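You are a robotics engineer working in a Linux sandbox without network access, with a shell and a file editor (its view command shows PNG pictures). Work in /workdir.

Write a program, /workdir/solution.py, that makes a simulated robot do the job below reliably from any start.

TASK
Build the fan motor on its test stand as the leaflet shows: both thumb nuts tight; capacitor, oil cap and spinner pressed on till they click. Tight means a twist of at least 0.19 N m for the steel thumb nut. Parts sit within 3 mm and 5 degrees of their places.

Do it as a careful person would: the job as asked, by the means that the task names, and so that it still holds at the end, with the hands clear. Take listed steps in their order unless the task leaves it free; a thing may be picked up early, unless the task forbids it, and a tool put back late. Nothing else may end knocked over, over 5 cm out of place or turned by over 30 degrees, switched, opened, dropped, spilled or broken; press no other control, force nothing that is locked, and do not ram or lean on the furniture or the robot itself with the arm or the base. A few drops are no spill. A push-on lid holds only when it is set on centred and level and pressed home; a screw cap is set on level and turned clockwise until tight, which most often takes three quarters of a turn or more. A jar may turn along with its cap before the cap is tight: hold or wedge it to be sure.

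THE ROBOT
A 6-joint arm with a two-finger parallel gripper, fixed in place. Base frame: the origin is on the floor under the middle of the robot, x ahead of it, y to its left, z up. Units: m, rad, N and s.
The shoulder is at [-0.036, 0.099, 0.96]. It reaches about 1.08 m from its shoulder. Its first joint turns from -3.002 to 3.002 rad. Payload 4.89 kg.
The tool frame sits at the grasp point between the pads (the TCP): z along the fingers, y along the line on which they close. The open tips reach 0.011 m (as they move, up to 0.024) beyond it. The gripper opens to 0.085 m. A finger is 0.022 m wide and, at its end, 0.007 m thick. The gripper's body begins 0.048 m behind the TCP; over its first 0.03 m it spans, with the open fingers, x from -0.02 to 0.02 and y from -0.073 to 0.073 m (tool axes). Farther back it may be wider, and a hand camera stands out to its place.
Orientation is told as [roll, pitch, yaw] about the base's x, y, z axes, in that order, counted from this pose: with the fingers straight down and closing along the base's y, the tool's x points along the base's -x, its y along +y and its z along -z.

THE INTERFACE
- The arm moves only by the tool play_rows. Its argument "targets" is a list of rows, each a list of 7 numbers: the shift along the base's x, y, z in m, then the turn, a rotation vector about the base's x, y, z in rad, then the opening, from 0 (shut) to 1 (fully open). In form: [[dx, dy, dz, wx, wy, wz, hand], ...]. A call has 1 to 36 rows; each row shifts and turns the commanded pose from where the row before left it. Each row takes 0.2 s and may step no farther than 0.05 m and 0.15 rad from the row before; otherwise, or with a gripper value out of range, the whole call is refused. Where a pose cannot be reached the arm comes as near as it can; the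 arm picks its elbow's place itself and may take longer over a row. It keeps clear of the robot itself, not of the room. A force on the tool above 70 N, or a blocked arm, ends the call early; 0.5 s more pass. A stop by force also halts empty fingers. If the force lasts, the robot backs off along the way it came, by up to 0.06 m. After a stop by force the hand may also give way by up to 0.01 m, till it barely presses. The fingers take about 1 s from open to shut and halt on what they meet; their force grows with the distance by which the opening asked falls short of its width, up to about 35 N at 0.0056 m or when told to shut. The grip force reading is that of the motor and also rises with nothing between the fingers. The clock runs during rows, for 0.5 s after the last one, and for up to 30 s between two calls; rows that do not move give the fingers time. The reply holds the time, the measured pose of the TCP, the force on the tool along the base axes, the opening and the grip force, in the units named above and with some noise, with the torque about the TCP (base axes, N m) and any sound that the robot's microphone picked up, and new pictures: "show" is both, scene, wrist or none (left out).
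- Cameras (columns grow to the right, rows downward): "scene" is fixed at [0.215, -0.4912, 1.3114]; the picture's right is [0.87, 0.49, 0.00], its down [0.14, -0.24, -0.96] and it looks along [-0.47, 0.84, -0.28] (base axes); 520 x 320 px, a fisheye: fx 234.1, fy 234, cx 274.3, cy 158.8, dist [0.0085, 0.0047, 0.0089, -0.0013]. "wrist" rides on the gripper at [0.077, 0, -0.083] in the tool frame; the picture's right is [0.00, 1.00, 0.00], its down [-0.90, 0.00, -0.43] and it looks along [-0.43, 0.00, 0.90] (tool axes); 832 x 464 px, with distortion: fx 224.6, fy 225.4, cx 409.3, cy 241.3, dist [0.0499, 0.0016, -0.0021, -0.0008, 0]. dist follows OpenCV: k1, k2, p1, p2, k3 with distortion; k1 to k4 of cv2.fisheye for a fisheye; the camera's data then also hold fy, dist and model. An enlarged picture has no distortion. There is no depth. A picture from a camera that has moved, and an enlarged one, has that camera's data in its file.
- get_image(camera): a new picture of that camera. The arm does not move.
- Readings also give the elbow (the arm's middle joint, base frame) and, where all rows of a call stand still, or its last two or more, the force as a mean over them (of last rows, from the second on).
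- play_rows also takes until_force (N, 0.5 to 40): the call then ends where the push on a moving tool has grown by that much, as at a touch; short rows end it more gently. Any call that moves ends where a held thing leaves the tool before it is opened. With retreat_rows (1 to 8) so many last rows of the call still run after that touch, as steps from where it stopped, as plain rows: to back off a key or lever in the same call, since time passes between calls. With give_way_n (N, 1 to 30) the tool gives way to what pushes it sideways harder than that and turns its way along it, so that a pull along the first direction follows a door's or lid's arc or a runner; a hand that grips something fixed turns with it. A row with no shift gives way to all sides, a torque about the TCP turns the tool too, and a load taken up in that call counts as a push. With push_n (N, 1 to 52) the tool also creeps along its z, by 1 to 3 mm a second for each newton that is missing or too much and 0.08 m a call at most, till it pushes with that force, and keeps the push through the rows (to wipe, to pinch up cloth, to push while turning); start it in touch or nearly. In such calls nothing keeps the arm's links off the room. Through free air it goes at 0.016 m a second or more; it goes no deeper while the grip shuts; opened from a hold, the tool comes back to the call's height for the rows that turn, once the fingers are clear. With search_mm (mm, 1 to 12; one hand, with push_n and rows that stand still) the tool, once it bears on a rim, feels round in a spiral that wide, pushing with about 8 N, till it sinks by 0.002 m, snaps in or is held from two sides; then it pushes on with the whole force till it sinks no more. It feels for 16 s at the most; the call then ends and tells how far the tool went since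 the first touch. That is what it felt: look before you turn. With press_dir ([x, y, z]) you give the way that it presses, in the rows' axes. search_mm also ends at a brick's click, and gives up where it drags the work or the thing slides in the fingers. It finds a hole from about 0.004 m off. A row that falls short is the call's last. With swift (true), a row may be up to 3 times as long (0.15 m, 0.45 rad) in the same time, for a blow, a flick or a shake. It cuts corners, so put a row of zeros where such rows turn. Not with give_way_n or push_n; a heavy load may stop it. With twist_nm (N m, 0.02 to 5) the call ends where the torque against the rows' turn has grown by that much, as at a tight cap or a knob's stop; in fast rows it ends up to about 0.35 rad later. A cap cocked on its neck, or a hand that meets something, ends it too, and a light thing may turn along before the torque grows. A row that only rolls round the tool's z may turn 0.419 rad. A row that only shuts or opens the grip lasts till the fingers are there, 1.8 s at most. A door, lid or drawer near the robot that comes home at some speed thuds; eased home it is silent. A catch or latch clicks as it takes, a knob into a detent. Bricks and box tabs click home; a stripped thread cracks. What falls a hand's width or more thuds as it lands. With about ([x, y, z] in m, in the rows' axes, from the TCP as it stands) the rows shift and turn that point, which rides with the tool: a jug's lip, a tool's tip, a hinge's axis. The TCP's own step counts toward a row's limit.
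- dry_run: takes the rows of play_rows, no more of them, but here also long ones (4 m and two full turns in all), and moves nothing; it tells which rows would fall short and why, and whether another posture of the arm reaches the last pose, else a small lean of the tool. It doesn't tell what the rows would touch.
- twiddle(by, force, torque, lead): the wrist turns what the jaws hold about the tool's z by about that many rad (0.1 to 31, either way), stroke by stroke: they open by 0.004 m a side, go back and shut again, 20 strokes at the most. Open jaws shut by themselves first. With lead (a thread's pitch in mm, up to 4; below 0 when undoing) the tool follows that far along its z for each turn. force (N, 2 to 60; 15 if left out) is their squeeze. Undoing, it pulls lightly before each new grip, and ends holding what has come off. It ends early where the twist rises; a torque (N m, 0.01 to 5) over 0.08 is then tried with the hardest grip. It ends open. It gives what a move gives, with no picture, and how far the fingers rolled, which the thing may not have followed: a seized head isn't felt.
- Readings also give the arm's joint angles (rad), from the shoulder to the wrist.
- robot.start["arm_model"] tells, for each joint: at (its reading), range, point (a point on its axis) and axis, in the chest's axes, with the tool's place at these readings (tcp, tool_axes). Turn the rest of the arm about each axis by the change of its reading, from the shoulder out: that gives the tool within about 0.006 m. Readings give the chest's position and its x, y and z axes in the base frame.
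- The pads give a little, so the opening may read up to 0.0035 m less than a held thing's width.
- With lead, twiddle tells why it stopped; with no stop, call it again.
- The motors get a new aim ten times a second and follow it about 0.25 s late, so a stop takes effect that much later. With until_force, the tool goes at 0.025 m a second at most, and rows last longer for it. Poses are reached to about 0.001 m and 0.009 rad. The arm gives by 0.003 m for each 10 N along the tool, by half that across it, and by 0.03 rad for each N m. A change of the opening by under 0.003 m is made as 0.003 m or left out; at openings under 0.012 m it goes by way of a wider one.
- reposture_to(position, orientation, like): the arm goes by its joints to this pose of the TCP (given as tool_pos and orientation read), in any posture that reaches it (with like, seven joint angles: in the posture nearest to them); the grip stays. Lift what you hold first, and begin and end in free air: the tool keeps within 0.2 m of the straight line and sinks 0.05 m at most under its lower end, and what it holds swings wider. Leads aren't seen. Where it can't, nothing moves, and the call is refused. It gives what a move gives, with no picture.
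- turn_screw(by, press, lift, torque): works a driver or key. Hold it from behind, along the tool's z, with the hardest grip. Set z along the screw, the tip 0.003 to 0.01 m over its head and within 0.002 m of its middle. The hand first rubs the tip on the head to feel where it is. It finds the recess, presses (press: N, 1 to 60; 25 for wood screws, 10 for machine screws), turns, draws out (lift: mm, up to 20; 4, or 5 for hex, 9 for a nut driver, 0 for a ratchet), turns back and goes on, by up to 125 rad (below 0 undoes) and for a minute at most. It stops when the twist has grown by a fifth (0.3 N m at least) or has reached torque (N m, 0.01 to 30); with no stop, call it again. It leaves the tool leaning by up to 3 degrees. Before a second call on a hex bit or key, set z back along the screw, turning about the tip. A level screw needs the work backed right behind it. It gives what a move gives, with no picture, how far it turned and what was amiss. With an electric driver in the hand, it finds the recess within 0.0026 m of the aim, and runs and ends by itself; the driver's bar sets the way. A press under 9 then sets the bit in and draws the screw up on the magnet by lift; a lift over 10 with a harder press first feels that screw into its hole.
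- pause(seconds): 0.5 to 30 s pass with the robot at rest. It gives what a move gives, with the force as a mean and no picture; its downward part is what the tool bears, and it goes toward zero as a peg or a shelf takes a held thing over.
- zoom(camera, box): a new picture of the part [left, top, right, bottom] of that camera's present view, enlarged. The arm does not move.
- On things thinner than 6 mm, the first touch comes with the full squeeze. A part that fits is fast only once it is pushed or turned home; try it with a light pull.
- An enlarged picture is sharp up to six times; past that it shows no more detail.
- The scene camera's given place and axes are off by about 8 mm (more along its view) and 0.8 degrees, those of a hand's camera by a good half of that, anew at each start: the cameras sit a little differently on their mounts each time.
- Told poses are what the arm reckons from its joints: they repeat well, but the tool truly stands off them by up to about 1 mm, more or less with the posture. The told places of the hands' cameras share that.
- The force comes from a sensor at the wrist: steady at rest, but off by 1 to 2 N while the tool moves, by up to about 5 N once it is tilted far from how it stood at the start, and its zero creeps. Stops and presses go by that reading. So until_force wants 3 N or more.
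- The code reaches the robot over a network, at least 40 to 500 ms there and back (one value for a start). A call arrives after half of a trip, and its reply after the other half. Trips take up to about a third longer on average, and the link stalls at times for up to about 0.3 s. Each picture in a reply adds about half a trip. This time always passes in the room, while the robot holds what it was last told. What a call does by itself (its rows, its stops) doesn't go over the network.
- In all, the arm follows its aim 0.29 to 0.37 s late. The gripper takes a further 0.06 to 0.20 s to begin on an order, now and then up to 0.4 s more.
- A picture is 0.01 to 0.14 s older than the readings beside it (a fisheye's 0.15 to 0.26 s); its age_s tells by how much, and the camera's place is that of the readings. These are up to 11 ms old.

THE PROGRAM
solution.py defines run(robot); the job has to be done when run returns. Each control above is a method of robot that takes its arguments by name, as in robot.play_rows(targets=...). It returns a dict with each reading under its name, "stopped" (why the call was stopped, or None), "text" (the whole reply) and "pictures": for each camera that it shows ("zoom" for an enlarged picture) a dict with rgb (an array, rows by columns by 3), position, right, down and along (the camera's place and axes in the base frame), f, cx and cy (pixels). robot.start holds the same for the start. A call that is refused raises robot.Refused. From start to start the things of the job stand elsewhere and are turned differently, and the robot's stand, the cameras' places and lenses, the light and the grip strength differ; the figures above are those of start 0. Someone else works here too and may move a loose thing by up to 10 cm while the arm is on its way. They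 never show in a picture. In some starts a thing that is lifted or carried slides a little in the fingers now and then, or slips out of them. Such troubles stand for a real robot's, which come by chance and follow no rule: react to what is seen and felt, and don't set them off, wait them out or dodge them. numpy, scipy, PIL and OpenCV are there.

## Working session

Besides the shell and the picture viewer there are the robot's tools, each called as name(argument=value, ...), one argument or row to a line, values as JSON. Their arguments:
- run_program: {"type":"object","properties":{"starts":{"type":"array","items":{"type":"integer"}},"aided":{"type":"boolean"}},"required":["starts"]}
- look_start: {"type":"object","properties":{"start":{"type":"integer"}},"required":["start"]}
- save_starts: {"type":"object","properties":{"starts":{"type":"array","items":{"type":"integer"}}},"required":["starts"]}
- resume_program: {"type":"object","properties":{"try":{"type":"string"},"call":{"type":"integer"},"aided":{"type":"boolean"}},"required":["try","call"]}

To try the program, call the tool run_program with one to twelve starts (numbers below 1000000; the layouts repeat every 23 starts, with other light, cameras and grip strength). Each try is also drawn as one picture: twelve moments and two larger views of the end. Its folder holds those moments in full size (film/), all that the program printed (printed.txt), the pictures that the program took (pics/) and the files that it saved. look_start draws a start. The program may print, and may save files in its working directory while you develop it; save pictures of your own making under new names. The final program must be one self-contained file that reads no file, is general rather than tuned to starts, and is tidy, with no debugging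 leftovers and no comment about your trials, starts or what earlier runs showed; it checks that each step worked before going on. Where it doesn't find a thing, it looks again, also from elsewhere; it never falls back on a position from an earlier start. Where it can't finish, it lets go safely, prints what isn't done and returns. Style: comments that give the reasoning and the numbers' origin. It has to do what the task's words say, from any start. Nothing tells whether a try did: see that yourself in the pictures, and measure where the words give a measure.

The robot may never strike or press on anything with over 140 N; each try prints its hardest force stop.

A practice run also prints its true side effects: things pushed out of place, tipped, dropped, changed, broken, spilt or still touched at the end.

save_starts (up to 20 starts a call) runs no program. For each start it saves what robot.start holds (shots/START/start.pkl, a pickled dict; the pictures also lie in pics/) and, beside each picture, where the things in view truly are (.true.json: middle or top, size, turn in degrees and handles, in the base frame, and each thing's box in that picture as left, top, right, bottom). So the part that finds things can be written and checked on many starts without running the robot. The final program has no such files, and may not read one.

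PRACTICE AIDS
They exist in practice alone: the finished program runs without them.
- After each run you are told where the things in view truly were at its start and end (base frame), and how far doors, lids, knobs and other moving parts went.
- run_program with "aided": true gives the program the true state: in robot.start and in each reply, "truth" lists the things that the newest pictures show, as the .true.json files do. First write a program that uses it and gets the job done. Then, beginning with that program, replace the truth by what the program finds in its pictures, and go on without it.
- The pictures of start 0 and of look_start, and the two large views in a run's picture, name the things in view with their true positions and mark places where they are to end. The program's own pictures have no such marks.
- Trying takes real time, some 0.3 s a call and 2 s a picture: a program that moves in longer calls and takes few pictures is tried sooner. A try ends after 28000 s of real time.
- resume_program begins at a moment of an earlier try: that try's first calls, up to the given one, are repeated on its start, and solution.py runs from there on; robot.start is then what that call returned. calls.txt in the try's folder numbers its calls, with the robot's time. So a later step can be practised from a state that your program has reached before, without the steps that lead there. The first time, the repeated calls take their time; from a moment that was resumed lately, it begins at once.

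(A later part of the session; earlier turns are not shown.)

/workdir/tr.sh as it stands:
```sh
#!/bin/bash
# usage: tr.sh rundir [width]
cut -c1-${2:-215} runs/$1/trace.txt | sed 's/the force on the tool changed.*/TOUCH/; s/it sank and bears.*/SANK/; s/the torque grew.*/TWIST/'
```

run_program(
  starts=[0,4,15,1],
  aided=true,
)

```text
start 0: the program ran to its end; ended at 2250 s after 1013 calls; force stops 0; side effects: none; picture: runs/023_start0/film.png
truly, at the start (base frame, m): motor test stand middle [0.527, 0.601, 0.812], turned -145.0 degrees; rubber mount middle [0.34, 0.737, 0.776], turned 136.0 degrees; rubber mount middle [0.421, 0.739, 0.776], turned -68.0 degrees; red rear bracket middle [0.449, 0.682, 0.777], turned 49.0 degrees; sleeve bearing middle [0.375, 0.724, 0.776], turned 66.0 degrees; felt ring middle [0.272, 0.819, 0.778], turned -40.0 degrees; sleeve bearing middle [0.395, 0.766, 0.776], turned 77.0 degrees; felt ring middle [0.318, 0.78, 0.778], turned -40.0 degrees; wound stator middle [0.451, 0.798, 0.785], turned -40.0 degrees; cage rotor middle [0.689, 0.514, 0.833], turned 150.0 degrees; yellow spacer middle [0.666, 0.636, 0.765], turned -127.0 degrees; silver front bracket middle [0.343, 0.863, 0.782], turned -40.0 degrees; teal fan blade middle [0.818, 0.371, 0.783], turned 90.0 degrees; steel thumb nut middle [0.582, 0.378, 0.778], turned -174.0 degrees; steel thumb nut middle [0.649, 0.478, 0.778], turned -42.0 degrees; black oil cap middle [0.665, 0.294, 0.777], turned 104.0 degrees
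truly, at the end (base frame, m): motor test stand middle [0.527, 0.601, 0.812], turned -145.0 degrees; rubber mount middle [0.497, 0.581, 0.781], turned -43.0 degrees; red rear bracket middle [0.527, 0.602, 0.8], turned 35.0 degrees; wound stator middle [0.526, 0.601, 0.821], turned -145.0 degrees; cage rotor middle [0.527, 0.601, 0.85], turned -171.0 degrees; silver front bracket middle [0.526, 0.601, 0.843], turned -145.0 degrees; teal fan blade middle [0.527, 0.601, 0.885], turned 125.0 degrees; steel thumb nut middle [0.556, 0.622, 0.86], turned 151.0 degrees; black oil cap middle [0.526, 0.601, 0.859], turned 158.0 degrees; cream spinner middle [0.527, 0.601, 0.911], turned -123.0 degrees; blue run capacitor middle [0.451, 0.598, 0.794], turned -169.0 degrees
capacitor fitted
rubber mount fitted
rubber mount fitted
red bracket fitted
bearing fitted
felt ring fitted
stator fitted
rotor fitted
spacer fitted
silver bracket fitted
thumb nut fitted
thumb nut fitted
bearing: it slipped out of the fingers; trying again
bearing fitted
felt ring fitted
oil cap fitted
fan blade fitted
spinner fitted

start 4: the program ran to its end; ended at 2137 s after 1068 calls; force stops 0; side effects: none; picture: runs/023_start4/film.png
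truly, at the start (base frame, m): motor test stand middle [0.565, 0.63, 0.812], turned 156.0 degrees; rubber mount middle [0.349, 0.677, 0.776], turned -7.0 degrees; rubber mount middle [0.402, 0.788, 0.776], turned -89.0 degrees; red rear bracket middle [0.378, 0.718, 0.788], turned -45.0 degrees; sleeve bearing middle [0.293, 0.684, 0.776], turned -111.0 degrees; felt ring middle [0.272, 0.824, 0.778], turned -45.0 degrees; sleeve bearing middle [0.373, 0.608, 0.767], turned 143.0 degrees; felt ring middle [0.315, 0.781, 0.778], turned -45.0 degrees; wound stator middle [0.475, 0.774, 0.785], turned -123.0 degrees; cage rotor middle [0.707, 0.539, 0.832], turned -43.0 degrees; yellow spacer middle [0.696, 0.486, 0.774], turned 120.0 degrees; silver front bracket middle [0.346, 0.863, 0.782], turned -45.0 degrees; teal fan blade middle [0.867, 0.431, 0.783], turned -112.0 degrees; steel thumb nut middle [0.591, 0.46, 0.778], turned -132.0 degrees; steel thumb nut middle [0.728, 0.343, 0.778], turned 137.0 degrees; black oil cap middle [0.682, 0.298, 0.777], turned 178.0 degrees
truly, at the end (base frame, m): motor test stand middle [0.565, 0.63, 0.812], turned 156.0 degrees; red rear bracket middle [0.566, 0.63, 0.8], turned 156.0 degrees; wound stator middle [0.565, 0.63, 0.821], turned 156.0 degrees; silver front bracket middle [0.565, 0.63, 0.843], turned 156.0 degrees; teal fan blade middle [0.565, 0.63, 0.885], turned -114.0 degrees; steel thumb nut middle [0.532, 0.644, 0.86], turned 52.0 degrees; black oil cap middle [0.565, 0.63, 0.859], turned 143.0 degrees; cream spinner middle [0.565, 0.63, 0.911], turned -161.0 degrees; blue run capacitor middle [0.523, 0.692, 0.794], turned 141.0 degrees; rotor board middle [0.722, 0.423, 0.775], turned -43.0 degrees
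capacitor fitted
rubber mount fitted
rubber mount fitted
red bracket fitted
bearing fitted
felt ring: the fingers did not close on it as they should; trying again
felt ring: it slipped out of the fingers; trying again
felt ring: it slipped out of the fingers; trying again
felt ring fitted
stator fitted
rotor fitted
spacer fitted
silver bracket fitted
thumb nut fitted
thumb nut fitted
bearing fitted
felt ring fitted
the oil cap is not where it was; trying again
oil cap fitted
fan blade fitted
spinner fitted

start 15: the program ran to its end; ended at 2150 s after 1025 calls; force stops 0; side effects: none; picture: runs/023_start15/film.png
truly, at the start (base frame, m): motor test stand middle [0.542, 0.621, 0.812], turned -139.0 degrees; rubber mount middle [0.481, 0.709, 0.767], turned 149.0 degrees; rubber mount middle [0.402, 0.757, 0.776], turned -96.0 degrees; red rear bracket middle [0.258, 0.717, 0.783], turned 175.0 degrees; sleeve bearing middle [0.229, 0.79, 0.776], turned -116.0 degrees; felt ring middle [0.272, 0.824, 0.778], turned -45.0 degrees; sleeve bearing middle [0.385, 0.801, 0.776], turned 87.0 degrees; felt ring middle [0.314, 0.781, 0.778], turned -45.0 degrees; wound stator middle [0.454, 0.853, 0.785], turned -37.0 degrees; cage rotor middle [0.648, 0.555, 0.82], turned -18.0 degrees; yellow spacer middle [0.707, 0.635, 0.765], turned 178.0 degrees; silver front bracket middle [0.324, 0.884, 0.779], turned 146.0 degrees; teal fan blade middle [0.817, 0.484, 0.783], turned 46.0 degrees; steel thumb nut middle [0.632, 0.477, 0.778], turned -77.0 degrees; steel thumb nut middle [0.752, 0.322, 0.778], turned -156.0 degrees; black oil cap middle [0.737, 0.401, 0.777], turned -113.0 degrees
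truly, at the end (base frame, m): motor test stand middle [0.541, 0.621, 0.812], turned -139.0 degrees; rubber mount middle [0.514, 0.598, 0.781], turned 32.0 degrees; red rear bracket middle [0.542, 0.622, 0.8], turned 41.0 degrees; wound stator middle [0.542, 0.621, 0.821], turned -139.0 degrees; cage rotor middle [0.542, 0.621, 0.85], turned -8.0 degrees; silver front bracket middle [0.542, 0.621, 0.843], turned 41.0 degrees; teal fan blade middle [0.542, 0.621, 0.885], turned 130.0 degrees; steel thumb nut middle [0.569, 0.645, 0.86], turned -106.0 degrees; black oil cap middle [0.542, 0.621, 0.859], turned -78.0 degrees; cream spinner middle [0.542, 0.621, 0.911], turned -53.0 degrees; blue run capacitor middle [0.467, 0.609, 0.794], turned -39.0 degrees; rotor board middle [0.721, 0.432, 0.775], turned -45.0 degrees
capacitor: it does not go on; trying again
capacitor fitted
rubber mount fitted
rubber mount fitted
red bracket: it slipped out of the fingers; trying again
red bracket fitted
bearing fitted
felt ring: the fingers did not close on it as they should; trying again
felt ring fitted
stator fitted
rotor fitted
spacer fitted
silver bracket fitted
thumb nut fitted
thumb nut fitted
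bearing fitted
felt ring fitted
oil cap fitted
fan blade fitted
spinner fitted

start 1: the program ran to its end; ended at 562 s after 288 calls; force stops 0; side effects: none; picture: runs/023_start1/film.png
truly, at the start (base frame, m): motor test stand middle [0.58, 0.591, 0.812], turned -48.0 degrees; rubber mount middle [0.391, 0.839, 0.776], turned 106.0 degrees; rubber mount middle [0.233, 0.719, 0.776], turned -141.0 degrees; red rear bracket middle [0.421, 0.647, 0.786], turned 115.0 degrees; sleeve bearing middle [0.31, 0.606, 0.776], turned -36.0 degrees; felt ring middle [0.272, 0.753, 0.778], turned -45.0 degrees; sleeve bearing middle [0.354, 0.58, 0.776], turned -45.0 degrees; felt ring middle [0.315, 0.711, 0.778], turned -45.0 degrees; wound stator middle [0.449, 0.718, 0.785], turned -45.0 degrees; cage rotor middle [0.708, 0.605, 0.777], turned 151.0 degrees; yellow spacer middle [0.651, 0.501, 0.765], turned 58.0 degrees; silver front bracket middle [0.346, 0.792, 0.782], turned -45.0 degrees; teal fan blade middle [0.842, 0.289, 0.782], turned 115.0 degrees; steel thumb nut middle [0.586, 0.396, 0.778], turned -90.0 degrees; steel thumb nut middle [0.762, 0.405, 0.778], turned -114.0 degrees; black oil cap middle [0.62, 0.301, 0.777], turned -23.0 degrees
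truly, at the end (base frame, m): motor test stand middle [0.58, 0.591, 0.812], turned -48.0 degrees; rubber mount middle [0.556, 0.618, 0.781], turned 72.0 degrees; rubber mount middle [0.593, 0.554, 0.781], turned 87.0 degrees; red rear bracket middle [0.421, 0.647, 0.786], turned 115.0 degrees; sleeve bearing middle [0.31, 0.606, 0.776], turned -36.0 degrees; felt ring middle [0.272, 0.753, 0.778], turned -45.0 degrees; sleeve bearing middle [0.354, 0.58, 0.776], turned -45.0 degrees; felt ring middle [0.315, 0.711, 0.778], turned -45.0 degrees; wound stator middle [0.449, 0.718, 0.785], turned -45.0 degrees; cage rotor middle [0.708, 0.606, 0.777], turned 151.0 degrees; yellow spacer middle [0.651, 0.501, 0.765], turned 58.0 degrees; silver front bracket middle [0.346, 0.792, 0.782], turned -45.0 degrees; teal fan blade middle [0.842, 0.289, 0.782], turned 115.0 degrees; steel thumb nut middle [0.586, 0.396, 0.778], turned -90.0 degrees; steel thumb nut middle [0.762, 0.405, 0.778], turned -114.0 degrees; black oil cap middle [0.62, 0.301, 0.777], turned -23.0 degrees
capacitor fitted
rubber mount fitted
stopped: the rubber mount cannot be gripped where it lies. Not done: rubber mount, red bracket, bearing, felt ring, stator, rotor, spacer, silver bracket, thumb nut, thumb nut, bearing, felt ring, oil cap, fan blade, spinner
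```

```bash
cd /workdir; sort -n /tmp/mem.txt | tail -1; ls runs/023_start0; ./tr.sh 023_start0 200 | grep -v '^     [a-z]' | sed 's/  */ /g' | awk '/until=3.5/ && !/TOUCH/ {next} {print}' | head -230
```

```text
1868
calls.txt
film
film.png
ground.pkl
log.pkl
pics
printed.txt
solution.py
state0.pkl
state1.pkl
state10.pkl
state11.pkl
state12.pkl
state13.pkl
state14.pkl
state15.pkl
state16.pkl
state2.pkl
state3.pkl
state4.pkl
state5.pkl
state6.pkl
state7.pkl
state8.pkl
state9.pkl
trace.txt
 #50 survey bench 0.7606 cast [0.04 0.1 ]
 #52 measure_fingers 0.65 cpu0
 #58 fit_stand v2 s0.61 [-0.03 -0.01 -0. ] tilt0.0 yaw-0.0 cpu0
STEP 0 capacitor at call 58
 #64 confirm capacitor True s0.58 [476.06 943.39 773.32] tilt89.3 yaw47.9 cpu1
 #71 see_hold True still- s0.61/0.61 moved [-0.51 0.61 -0.37] [-0.65 -1.67 0.01] cpu0
 #72 take c11.6 w40.0/40.0 ff35 phi91 pick25 place0 goal [-60.49 549.72 12.95] tilt90.0 yaw67.9 last look s0.57 cpu0
 #76 see_hold True still0.57 s- moved [0. 0. 0.] [0. 0. 0.] cpu0
 #78 t170 until=3.5 [-60.35 550.22 12.85] F [ 0.8 0.4 -0.5] Tz0.02 w40.0 stopped in row 13: TOUCH
 #80 set_down [888.36 184.44 773.51] tilt89.6 yaw-77.8 cpu0
 #86 confirm capacitor True s0.46 [886.54 183.05 775.62] tilt91.8 yaw-77.8 cpu2
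 #93 see_hold True still- s0.75/0.75 moved [0.62 0.79 0.91] [ 0.42 1.62 -0.16] cpu0
 #94 take c5.2 w26.0/25.6 ff35 phi46 pick44 place48 goal [ 64. -40. 13.5] tilt0.0 yaw-105.0 last look s0.64 cpu1
 #98 see_hold True still0.39 s0.58/0.58 moved [-0.34 -0.72 0.05] [-0.31 2.24 0.07] cpu1
 #99 fit_stand v1 s0.63 [-0.47 -0.36 0. ] tilt0.0 yaw0.0 cpu0
 #102 t219 until=3.5 [ 64.63 -39.61 23.21] F [ 1.5 -0.9 -0.4] Tz-0.03 w25.6 stopped in row 9: TOUCH
 #103 t221 until=3.5 [ 64.58 -39.56 22.89] F [ 1.1 -0.7 0. ] Tz-0.04 w25.6 stopped in row 4: TOUCH
 #104 t223 push_=3.1 [ 64.2 -38.99 19.86] F [ 0. -5. 0.6] Tz-0.10 w25.6 
 #106 t226 until=3.5 [ 64.58 -39.02 16.2 ] F [ 1.1 -0.3 -0.1] Tz-0.09 w25.6 stopped in row 10: TOUCH
 #107 t228 until=3.5 [ 64.66 -39.07 16.2 ] F [ 1.7 -0.8 0.7] Tz-0.09 w25.6 stopped in row 4: TOUCH
 #108 t230 push_=3.1 [ 64.63 -39.13 15.98] F [ 2.7 -2.2 3.2] Tz-0.10 w25.6 
 #109 t232 push_=3.1 [ 64.91 -39.06 16.03] F [ 1.8 -0.9 1.7] Tz-0.08 w25.6 
 #110 t234 push_=3.1 [ 64.3 -39.03 15.98] F [ 1.9 -2.1 2.5] Tz-0.12 w25.6 
 #111 t236 push_=3.1 [ 64.79 -39.17 15.85] F [ 3.2 -0.4 4. ] Tz-0.07 w25.6 
 #112 t238 push_=3.1 [ 64.95 -38.7 15.9 ] F [0.6 0.5 2.9] Tz-0.11 w25.6 
 #113 t240 push_=3.1 [ 64.1 -38.89 15.8 ] F [-1.1 -4.5 4.8] Tz-0.13 w25.6 
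 #114 t243 until=12 [ 64.43 -39.54 14.36] F [-1.2 -2.7 0.9] Tz-0.16 w25.6 heard: snap stopped in row 10: TOUCH
 #116 insert cpu1
 #122 fit_stand v2 s0.60 [-0.07 0.16 -0. ] tilt0.0 yaw-0.0 cpu0
 #122 seat capacitor 0.5 s0.76 [ 64.18 -40.1 14.04] tilt0.1 yaw-104.9 cpu0
 #122 fit DONE capacitor t257 mem478 cpu13
STEP 1 rubber mount at call 122
 #128 confirm rubber mount True s0.78 [339.25 738.21 769.55] tilt0.0 yaw-7.2 | true d[ 0.8 -1.2 -0.6] tilt 0 (est 0) cpu1
 #135 see_hold True still- s0.63/0.63 moved [0.28 0.21 0.23] [-0.07 -0.02 0.11] | true d[ 1.7 -1. -0.4] tilt 0 (est 0) cpu0
 #136 take c7.4 w18.0/16.1 ff12 phi32 pick32 place32 goal [-36. 0. 13.5] tilt0.0 yaw120.0 last look s0.94 cpu0
 #140 see_hold True still0.37 s0.48/0.74 moved [-0.52 0.56 3.61] [-1.64 -6.24 0.66] | true d[-0.9 -1.7 2.8] tilt 2 (est 7) cpu0
 #141 fit_stand v1 s0.78 [ 0.28 0.1 -0. ] tilt0.0 yaw-0.0 cpu0
 #144 t318 until=3.5 [-36.76 0.07 100.37] F [ 1.4 -1.5 -0.2] Tz-0.12 w16.1 stopped in row 13: TOUCH
 #146 t324 until=3.5 [-36.94 0.41 88.51] F [ 1.2 -0.9 1.1] Tz-0.10 w17.3 stopped in row 7: TOUCH
 #147 t326 until=3.5 [-36.96 0.55 88.51] F [ 0.9 -1. 1.3] Tz-0.12 w17.3 stopped in row 4: TOUCH
 #148 t327 push_=4.7 [-36.96 0.55 88.41] F [ 1.5 -2.7 4.7] Tz-0.06 w17.3 
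 #149 t329 push_=4.7 [-36.8 0.47 88.45] F [1.9 2.4 3.6] Tz-0.19 w17.3 
 #150 t331 push_=4.7 [-36.98 0.6 88.3 ] F [ 1.5 -3.3 5. ] Tz-0.10 w17.3 
 #151 t333 push_=4.7 [-36.28 -0.41 83.39] F [4. 1.8 2.2] Tz-0.17 w17.3 
 #158 insert cpu1
 #164 fit_stand v2 s0.67 [-0.06 -0.23 0. ] tilt0.0 yaw-0.0 cpu0
 #164 seat rubber mount 0.3 s0.85 [-35.63 0.31 13.79] tilt0.9 yaw120.0 | true d[ 0.7 -1.6 -0.4] tilt 0 (est 1) cpu0
 #164 fit DONE rubber mount t371 mem478 cpu19
STEP 2 rubber mount at call 164
 #170 confirm rubber mount True s0.86 [419.86 740.63 769.72] tilt0.0 yaw-2.8 | true d[ 1.2 -1.6 -0.7] tilt 0 (est 0) cpu1
 #177 see_hold True still- s0.57/0.57 moved [-0.23 0. -0.08] [0. 0.25 0.02] | true d[ 0.2 -0.3 -0.9] tilt 1 (est 0) cpu0
 #178 take c7.1 w18.0/16.1 ff13 phi40 pick40 place40 goal [36. 0. 13.5] tilt0.0 yaw-135.0 last look s0.78 cpu0
 #181 see_hold True still0.80 s- moved [0. 0. 0.] [0. 0. 0.] | true d[ 0.6 -0. -1.1] tilt 1 (est 0) cpu0
 #182 fit_stand v1 s0.75 [-0.26 -0.08 -0. ] tilt0.0 yaw-0.0 cpu0
 #185 t412 until=3.5 [ 35.61 -0.85 104.6 ] F [-1.1 0.2 3.2] Tz-0.13 w16.1 stopped in row 8: TOUCH
 #186 t414 until=3.5 [ 35.55 -0.81 104.63] F [-1.5 -0.3 2.6] Tz-0.14 w16.1 stopped in row 5: TOUCH
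 #187 t416 push_=6.2 [ 35.47 -0.69 104.55] F [-1.6 0.1 5. ] Tz-0.14 w16.1 
 #188 t418 push_=6.2 [ 36.45 0.15 103.93] F [-1.1 -0.1 3.4] Tz-0.13 w16.1 
 #189 t420 push_=6.2 [ 35.42 0.56 100.62] F [-3. -3.2 4.5] Tz-0.12 w16.1 
 #191 t423 until=3.5 [36. 0.17 96.32] F [-1.2 -1.4 1.5] Tz-0.14 w17.5 stopped in row 9: TOUCH
 #192 t425 until=3.5 [36.08 0.11 95.82] F [-1. -1.6 1.4] Tz-0.14 w17.5 stopped in row 5: TOUCH
 #193 t427 push_=6.2 [35.9 0.55 93.5 ] F [-2.1 -4.7 3.9] Tz-0.13 w17.5 
 #195 t431 until=3.5 [36.39 0.63 84.72] F [-0.8 -1.4 1.7] Tz-0.11 w17.5 stopped in row 12: TOUCH
 #196 t434 until=3.5 [36.47 0.58 81.22] F [-0.2 -1.3 2.2] Tz-0.08 w17.5 stopped in row 8: TOUCH
 #197 t435 until=3.5 [36.47 0.58 81.22] F [-0.5 -1.1 2.2] Tz-0.09 w17.5 stopped in row 4: TOUCH
 #198 t437 push_=6.2 [36.01 0.66 79.11] F [-0.3 -3.5 4.2] Tz-0.14 w17.5 
 #202 t458 until=3.5 [36.27 0.65 14.53] F [-0.7 0.1 2.3] Tz-0.09 w17.5 stopped in row 12: TOUCH
 #203 t459 until=3.5 [36.33 0.73 14.53] F [-0.5 0.5 2.5] Tz-0.07 w17.5 stopped in row 3: TOUCH
 #205 insert cpu0
 #212 fit_stand v2 s0.61 [ 0.08 0.12 -0. ] tilt0.0 yaw0.0 cpu0
 #212 seat rubber mount 0.3 s0.78 [36. -0.08 13.85] tilt0.6 yaw-135.0 | true d[ 0.9 -1.2 -0.5] tilt 0 (est 1) cpu1
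 #212 fit DONE rubber mount t475 mem478 cpu5
STEP 3 red bracket at call 212
 #219 confirm red bracket True s0.83 [445.23 686.32 766.58] tilt18.8 yaw49.5 | true d[ 0.8 -1.8 -0.9] tilt 19 (est 19) cpu1
 #226 see_hold True still- s0.83/0.83 moved [0.18 0.82 0.02] [-0.65 -0.03 -0.24] | true d[ 1.3 -1.2 -1.2] tilt 19 (est 19) cpu0
 #227 take c5.0 w24.0/24.0 ff35 phi1 pick19 place0 goal [ 0. 0. 27.5] tilt0.0 yaw180.0 last look s0.83 cpu1
 #231 see_hold True still0.95 s- moved [0. 0. 0.] [0. 0. 0.] | true d[ 0.3 -1.8 -0.4] tilt 0 (est 0) cpu0
 #232 fit_stand v1 s0.81 [ 0.01 -0.06 -0. ] tilt0.0 yaw0.1 cpu0
 #235 t520 until=3.5 [-0.02 0.15 95.55] F [ 0.9 -0.1 -1.3] Tz-0.01 w24.0 stopped in row 18: TOUCH
 #237 t524 until=3.5 [ 0.14 -0.14 91.25] F [ 0.7 -0.6 0.2] Tz-0.03 w24.0 stopped in row 3: TOUCH
 #238 t526 push_=2.8 [ 0.06 -0.08 91.25] F [ 0. -0.6 2.4] Tz-0.02 w24.0 
 #239 t528 push_=2.8 [ 0.11 0.05 91.25] F [2.1 3.3 1.9] Tz-0.06 w24.0 
 #240 t530 push_=2.8 [-0.55 -0.42 89.15] F [ 0.1 -0.9 -0.6] Tz0.00 w24.0 
 #246 insert cpu0
 #253 fit_stand v2 s0.63 [ 0.09 0.02 -0.01] tilt0.0 yaw-0.0 cpu0
 #253 seat red bracket -0.1 s0.75 [-0.01 0.24 27.36] tilt0.1 yaw-179.8 | true d[ 1.1 -1.3 -0. ] tilt 0 (est 0) cpu0
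 #253 fit DONE red bracket t564 mem478 cpu8
STEP 4 bearing at call 253
 #258 confirm bearing True s0.89 [374.09 725.26 769.87] tilt0.0 yaw-3.1 | true d[ 0.9 -1.3 -0.9] tilt 0 (est 0) cpu1
 #265 see_hold True still- s0.77/0.77 moved [0.24 1.06 0.05] [-0.17 -0.01 -0.11] | true d[ 1.4 -1.7 -0.8] tilt 0 (est 0) cpu0
 #266 take c4.0 w15.6/15.1 ff35 phi0 pick0 place0 goal [-0. -0. 33.2] tilt0.0 yaw180.0 last look s0.89 cpu0
 #270 see_hold True still0.96 s- moved [0. 0. 0.] [0. 0. 0.] | true d[ 1.1 -1.1 -0.3] tilt 0 (est 0) cpu0
 #271 fit_stand v1 s0.68 [-0.11 -0.12 -0. ] tilt0.0 yaw0.1 cpu0
 #274 t604 until=3.5 [ 0.28 0.66 39.58] F [ 0. -0.8 -0.8] Tz0.00 w15.1 stopped in row 7: TOUCH
 #275 t605 until=3.5 [ 0.2 0.71 39.58] F [ 0.2 -0.8 -0.3] Tz0.00 w15.1 stopped in row 4: TOUCH
 #276 t607 push_=3.4 [-0.08 0.37 39.58] F [-0.1 -2.3 3.1] Tz0.00 w15.1 
 #277 t609 push_=3.4 [ 0.32 0.65 39.58] F [0.7 1.5 3.4] Tz-0.02 w15.1 
 #278 t611 push_=3.4 [-0.77 0.16 39.68] F [-1.9 -1.9 3.5] Tz-0.03 w15.1 
 #279 t613 push_=3.4 [ 0.43 -0.33 35.18] F [2.7 2.9 0.9] Tz0.00 w15.1 
 #282 insert cpu0
 #288 fit_stand v2 s0.61 [-0.07 -0.21 -0.01] tilt0.0 yaw0.0 cpu0
 #288 seat bearing 0.4 s0.88 [ 0.9 0.19 33.61] tilt0.9 yaw180.0 | true d[ 1.1 -1.1 -0.3] tilt 0 (est 1) cpu0
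 #288 fit DONE bearing t628 mem478 cpu8
STEP 5 felt ring at call 288
 #294 confirm felt ring True s0.90 [316.5 781.08 775.78] tilt0.0 yaw-12.3 | true d[ 1.5 -1.1 -1.3] tilt 0 (est 0) cpu1
 #301 see_hold True still- s0.60/0.60 moved [-0.38 0.58 0.08] [-0.14 0.2 0.09] | true d[ 0.6 -1.4 -0.2] tilt 0 (est 0) cpu0
 #302 take c3.1 w28.0/25.2 ff8 phi0 pick0 place0 goal [ 0. 0. 39.5] tilt0.0 yaw-165.0 last look s0.91 cpu0
 #306 see_hold True still0.99 s- moved [0. 0. 0.] [0. 0. 0.] | true d[ 0.3 -1.6 -1. ] tilt 0 (est 0) cpu0
 #307 fit_stand v1 s0.72 [-0.19 0.08 0. ] tilt0.0 yaw0.1 cpu0
 #310 t668 until=3.5 [-0.31 -0.19 47.59] F [-0.3 -0.6 0.5] Tz0.02 w25.2 stopped in row 7: TOUCH
 #311 t670 until=3.5 [-0.26 -0.1 47.59] F [-0.2 -0.6 0.6] Tz0.02 w25.2 stopped in row 4: TOUCH
 #312 t672 push_=4 [-0.53 -0.6 47.38] F [ 0.2 -1.8 4.1] Tz0.01 w25.2 
 #313 t674 push_=4 [-0.44 -0.17 47.39] F [-0.3 -0.1 3.6] Tz0.01 w25.2 
 #314 t676 push_=4 [-1.5 -0.42 47.28] F [ 0.2 -2.5 4.6] Tz0.00 w25.2 
 #315 t678 push_=4 [-0.23 -0.91 47.59] F [2.4 0.1 3.4] Tz-0.02 w25.2 
 #316 t680 push_=4 [ 0.1 1.18 47.09] F [ 0.1 -1. 3.4] Tz-0.02 w25.2 
 #317 t681 push_=4 [-1.64 0.33 47.08] F [ 0.1 -2.7 5.4] Tz-0.02 w25.2 
 #318 t683 push_=4 [-1. -1.5 47.38] F [ 1.9 -2.2 3.3] Tz-0.02 w25.2 
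 #319 t685 push_=4 [ 1.48 -0.8 47.09] F [0.6 0.4 2.6] Tz-0.01 w25.2 
 #320 t687 push_=4 [ 0.62 0.7 47.29] F [-0.4 0.3 4.7] Tz-0.02 w25.2 
 #321 t689 push_=4 [-1.29 1.22 46.99] F [-0.9 -2.2 3.3] Tz-0.01 w25.2 
 #322 t691 push_=4 [-2.21 0.57 47.18] F [ 0.9 -4.7 3.6] Tz-0.02 w25.2 
 #323 t693 push_=4 [-0.03 -2.52 47.28] F [ 1.2 -2.2 3.2] Tz-0.01 w25.2 
 #324 t695 push_=4 [ 0.95 -1.04 47.09] F [1.1 0.9 4.1] Tz-0.02 w25.2 
 #325 t697 push_=4 [ 1.33 0.09 47.19] F [0. 1.5 4.2] Tz0.00 w25.2 
 #326 t699 push_=4 [-1.34 1.56 47.09] F [-0.3 -0.8 3.8] Tz-0.01 w25.2 
 #327 t701 push_=4 [-2.39 1.07 46.28] F [-1.3 -3.1 3.7] Tz-0.02 w25.6 
 #329 t705 until=3.5 [-2.08 0.42 39.39] F [ 0.2 -0.4 -0.3] Tz0.01 w25.2 stopped in row 10: TOUCH
 #332 insert cpu0
 #339 fit_stand v2 s0.63 [-0.14 -0.04 -0. ] tilt0.0 yaw-0.0 cpu0
 #339 seat felt ring 0.4 s0.91 [-1.87 0.31 39.91] tilt1.8 yaw-165.0 | true d[ 0.6 -1.6 -1. ] tilt 0 (est 2) cpu1
 #339 fit DONE felt ring t720 mem478 cpu6
STEP 6 stator at call 339
 #345 confirm stator True s0.53 [449.99 798.95 769.55] tilt0.0 yaw139.6 | true d[ 1. -1. -0.6] tilt 0 (est 0) cpu9
 #352 see_hold True still- s0.58/0.58 moved [ 0.1 -0.4 -0.24] [-0.15 -0.24 -0.05] | true d[ 1. -0.5 -1. ] tilt 0 (est 0) cpu0
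 #353 take c0.3 w58.0/58.0 ff34 phi0 pick0 place0 goal [ 0. 0. 45.] tilt0.0 yaw180.0 last look s0.63 cpu1
 #357 see_hold True still0.30 s0.55/0.55 moved [1.17 1.09 0.07] [ 0.16 0.14 -0.01] | true d[ 0.7 -1.4 -0.9] tilt 0 (est 0) cpu1
 #358 fit_stand v1 s0.82 [-0.32 0.01 -0. ] tilt0.0 yaw0.3 cpu0
 #363 t786 until=3.5 [-0.07 0.26 45.04] F [-0.1 -0.6 -4.9] Tz0.01 w58.0 stopped in row 13: TOUCH
 #366 insert cpu1
 #373 fit_stand v2 s0.61 [ 0.22 0.03 -0. ] tilt0.0 yaw0.0 cpu0
 #373 seat stator -0.4 s0.58 [ 0.08 0.01 44.58] tilt0.1 yaw-179.9 | true d[ 1.5 -1.7 -0.2] tilt 0 (est 0) cpu1
 #373 fit DONE stator t801 mem478 cpu12
STEP 7 rotor at call 373
 #379 confirm rotor True s0.43 [691.69 515.11 772.28] tilt3.2 yaw-34.4 | true d[ 0.7 -1.1 0.8] tilt 3 (est 3) cpu2
 #386 see_hold True still- s0.48/0.48 moved [-0.16 0.72 0.09] [0.21 0.99 0.1 ] | true d[ 0.2 -1.9 1. ] tilt 3 (est 2) cpu0
 #387 take c0.2 w5.4/6.0 ff34 phi1 pick3 place0 goal [ 0. 0. 29.5] tilt0.0 yaw-165.0 last look s0.40 cpu1
 #391 see_hold True still0.11 s0.47/0.57 moved [-2.05 0.08 4.09] [ 0.16 -2.91 0.26] | true d[-0.2 -3. 4.4] tilt 1 (est 3) cpu0
 #392 fit_stand v1 s0.83 [-0.09 0. -0. ] tilt0.0 yaw0.0 cpu0
 #395 t839 until=3.5 [ 0.1 -0.57 51.96] F [-0.3 -0.7 -2.5] Tz-0.01 w6.0 stopped in row 15: TOUCH
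 #396 t841 until=3.5 [-0.04 -0.59 51.96] F [ 0. -0.6 -2.2] Tz0.00 w6.0 stopped in row 5: TOUCH
 #397 t843 push_=1 [-0.03 -0.73 51.86] F [ 0.7 -1.5 -0.1] Tz-0.01 w6.0 
 #398 t845 push_=1 [ 0.61 -0.18 52.06] F [ 0.2 -0.8 -0.7] Tz-0.02 w6.0 
 #399 t847 push_=1 [-1.18 -0.59 51.46] F [ 0.6 -1.5 -0.9] Tz-0.03 w6.0 
 #400 t849 push_=1 [ 0.36 -0.71 51.86] F [ 1.9 -0.3 -0.5] Tz-0.03 w6.0 
 #401 t851 push_=1 [ 0.18 0.83 52.16] F [ 0.1 -0.4 -3.1] Tz-0.02 w6.0 
 #402 t852 push_=1 [-0.62 0.5 51.66] F [ 0.1 -1.5 -0.3] Tz-0.02 w6.0 
 #403 t854 push_=1 [-0.71 -1.95 51.76] F [ 1.1 -0.4 -0.3] Tz-0.02 w6.0 
 #404 t856 push_=1 [ 2.29 -1.09 52.26] F [ 0. 0.4 -1.5] Tz-0.02 w6.0 
 #405 t858 push_=1 [ 0.78 1.18 51.96] F [-0.3 -0.7 -1. ] Tz-0.03 w6.0 
 #406 t860 push_=1 [-1.09 0.73 51.96] F [-0.1 -1.2 -0.7] Tz-0.02 w6.0 
 #407 t862 push_=1 [-1.99 -1.88 50.86] F [ 0.2 -0.4 -2.2] Tz-0.02 w6.0 
 #408 t864 push_=1 [-1.08 -2.43 51.16] F [2.1 0.3 0.3] Tz0.01 w6.0 
 #409 t866 push_=1 [ 1.13 -1.4 51.76] F [1.6 0.8 0. ] Tz-0.02 w6.0 
 #410 t868 push_=1 [ 1.77 0.75 51.56] F [-0.2 0.5 -2.5] Tz-0.02 w6.0 
 #411 t870 push_=1 [-0.05 1.66 48.97] F [-1.3 -0.4 -2.7] Tz-0.01 w6.0 
 #416 insert cpu1
 #423 fit_stand v2 s0.59 [-0.08 0.15 -0. ] tilt0.0 yaw0.1 cpu0
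 #423 fit_rotor tip [ 0.18 1.03 149.97] s0.50 | true d[ 0.8 -1.2 -0.6] tilt 0 (est 0) cpu0
 #423 seat rotor 0.5 s0.50 [-0.36 0.19 29.97] tilt0.5 yaw145.3 | true d[ 0.8 -1.2 -0.6] tilt 0 (est 0) cpu1
 #423 fit DONE rotor t892 mem478 cpu4
STEP 8 spacer at call 423
 #429 confirm spacer True s0.93 [665.25 637.15 760.75] tilt0.0 yaw28.9 | true d[ 0.8 -1.1 -1.2] tilt 0 (est 0) cpu1
 #436 see_hold True still- s0.86/0.86 moved [-0.06 0.6 0.03] [-0.05 -0. 0.01] | true d[ 1. -1.6 -0.2] tilt 0 (est 0) cpu0
 #437 take c6.7 w14.2/13.7 ff35 phi0 pick0 place0 goal [-0. -0. 80.5] tilt0.0 yaw180.0 last look s0.95 cpu1
 #440 see_hold True still0.53 s0.79/0.80 moved [0.24 0.32 0.19] [-0.07 -0.01 -0.09] | true d[ 0.9 -1.8 -0.9] tilt 0 (est 0) cpu1
 #441 fit_stand v1 s0.75 [-0.21 -0.21 -0. ] tilt0.0 yaw0.0 cpu0
 #450 insert cpu1
 #457 fit_stand v2 s0.62 [ 0.03 -0.14 -0. ] tilt0.0 yaw-0.1 cpu0
 #457 fit_rotor tip [ 0.28 0.46 149.41] s0.47 | true d[ 1.3 -1.5 -0. ] tilt 0 (est 0) cpu0
 #457 seat spacer 0.2 s0.81 [ 0.01 0.29 72.69] tilt0.6 yaw180.0 | true d[ 1.2 -1.5 -0.8] tilt 0 (est 1) cpu1
 #457 fit DONE spacer t967 mem478 cpu7
STEP 9 silver bracket at call 457
 #463 confirm silver bracket False s0.67 [341.68 864.95 769.36] tilt0.0 yaw139.4 | true d[ 2.3 -47.9 -0.9] tilt 0 (est 0) cpu10
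 #481 confirm silver bracket True s0.58 [343.15 818.39 769.45] tilt0.0 yaw132.7 | true d[ 0.8 -1.4 -0.9] tilt 0 (est 0) cpu12
 #481 seek silver bracket cpu19
 #488 see_hold True still- s0.62/0.62 moved [ 0.04 -0.46 0.16] [-0.12 0.32 0.09] | true d[ 1.4 -0.9 0.1] tilt 0 (est 0) cpu0
 #489 take c0.5 w36.0/36.0 ff35 phi0 pick0 place0 goal [-0. 0. 69.5] tilt0.0 yaw180.0 last look s0.67 cpu1
 #493 see_hold True still0.10 s0.65/0.67 moved [1.01 1.16 0.04] [-0.01 -0.13 0.08] | true d[ 0.8 -1.5 -0.3] tilt 0 (est 0) cpu0
 #494 fit_stand v1 s0.76 [-0.24 0.16 -0. ] tilt0.0 yaw0.1 cpu0
 #500 t1086 until=3.5 [-0.21 0.09 69.66] F [-0.4 -0.2 0.8] Tz-0.01 w36.0 stopped in row 31: TOUCH
 #503 insert cpu1
 #510 fit_stand v2 s0.58 [-0.24 -0.05 0. ] tilt0.0 yaw0.0 cpu0
 #510 fit_rotor tip [ 0.35 0.66 149.58] s0.48 | true d[ 1. -1.5 -0.2] tilt 0 (est 0) cpu0
 #510 seat silver bracket 0.5 s0.67 [ 0.59 0.13 69.99] tilt0.3 yaw-179.7 | true d[ 0.5 -1.4 -1.1] tilt 0 (est 0) cpu1
 #510 fit DONE silver bracket t1102 mem549 cpu32
STEP 10 thumb nut at call 510
 #516 confirm thumb nut True s0.82 [580.92 378.98 769.89] tilt0.0 yaw1.4 | true d[ 1.1 -1. -1.4] tilt 0 (est 0) cpu1
 #523 see_hold True still- s0.81/0.81 moved [0.15 0.63 0.06] [-0.13 -0.23 0.1 ] | true d[ 1. -1.9 -1.3] tilt 0 (est 0) cpu0
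 #524 take c0.1 w25.0/24.8 ff34 phi0 pick0 place0 goal [-36. 0. 96.3] tilt0.0 yaw180.0 last look s0.81 cpu0
 #528 see_hold True still0.92 s- moved [0. 0. 0.] [0. 0. 0.] | true d[ 0.8 -1.6 -1.1] tilt 0 (est 0) cpu0
 #529 fit_stand v1 s0.78 [-0.01 0.05 -0. ] tilt0.0 yaw0.1 cpu0
 #532 t1142 until=3.5 [-35.97 0.25 96.91] F [-0.8 -2.8 1.1] Tz0.01 w24.8 stopped in row 15: TOUCH
 #535 insert cpu0
 #542 fit_stand v2 s0.62 [ 0.31 -0.08 -0. ] tilt0.0 yaw0.1 cpu0
 #542 fit_rotor tip [ -0.16 1.49 149.73] s0.45 | true d[ 1.1 -1.3 -0.4] tilt 0 (est 1) cpu0
 #542 seat thumb nut 5.5 s0.74 [-36.23 0.31 96.55] tilt0.5 yaw-180.0 | true d[ 0.6 -1.2 -0.7] tilt 0 (est 1) cpu1
 #542 stroke 90 deg, lean 18 cpu1
 #548 t1173 twist=0.22 [-35.19 0.4 96.92] F [ 3.5 -2. 0.2] Tz0.01 w24.4 
 #552 t1184 twist=0.22 [-35.77 0.72 96.71] F [ 4.1 -0.9 -0.1] Tz-0.04 w24.4 
 #556 t1194 twist=0.22 [-35.65 0.66 97.02] F [ 3.3 -0.7 0.2] Tz-0.03 w24.4 
 #560 t1205 twist=0.22 [-35.54 0.82 96.82] F [ 3.7 -2. 0.7] Tz-0.01 w24.4 
 #564 t1215 twist=0.22 [-35.68 0.83 96.71] F [ 3.1 -1.2 0.4] Tz-0.07 w24.4 
 #568 t1225 twist=0.22 [-35.26 0.3 97.16] F [ 1.8 -3. 0.4] Tz-0.04 w24.4 
 #572 t1236 twist=0.22 [-35.52 0.56 96.65] F [ 3.2 -3.2 1.5] Tz-0.01 w24.4 
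 #576 t1246 twist=0.22 [-35.26 0.43 96.94] F [2.4 0.8 0.7] Tz-0.04 w24.4 
 #580 t1256 twist=0.22 [-35.16 0.38 97.35] F [3. 1.5 0.5] Tz0.00 w24.4 
 #584 t1267 twist=0.22 [-35.29 0.49 96.82] F [ 3.9 -0.7 1.5] Tz-0.02 w24.4 
 #588 t1277 twist=0.22 [-35.43 0.5 97.15] F [ 2.4 -0.3 0.7] Tz-0.04 w24.4 
 #592 t1287 twist=0.22 [-35.25 0.56 97.15] F [ 2.2 -0.1 0.6] Tz-0.03 w24.4 
 #596 t1298 twist=0.22 [-35.74 0.68 97.32] F [ 3.1 -2.2 0.6] Tz0.01 w24.4 
 #600 t1308 twist=0.22 [-35.49 0.49 97.06] F [2.4 0. 1.1] Tz-0.04 w24.4 
 #604 t1318 twist=0.22 [-35.29 0.65 97.32] F [ 3.4 -1.2 0.9] Tz-0.01 w24.4 
 #608 t1328 twist=0.22 [-35.39 0.57 97.15] F [2.6 0.1 0.5] Tz-0.05 w24.4 
 #612 t1338 twist=0.22 [-35.56 1.06 96.94] F [ 2.3 -2.7 0.4] Tz0.00 w24.0 
 #616 t1348 twist=0.22 [-35.76 0.66 97.02] F [ 3.7 -0.7 0.8] Tz-0.03 w24.0 
 #620 t1359 twist=0.22 [-35.46 0.74 97.12] F [ 2.3 -0.7 -0.1] Tz-0.05 w24.0 
 #624 t1369 twist=0.22 [-35.18 0.3 97.35] F [ 0.2 -1.3 0.7] Tz-0.04 w24.0 
 #628 t1379 twist=0.22 [-35.31 0.51 97.25] F [ 2.5 -0.3 0.8] Tz-0.04 w24.0 
 #632 t1389 twist=0.22 [-35.41 0.5 97.05] F [ 3. -1.5 0.2] Tz0.02 w24.0 
```

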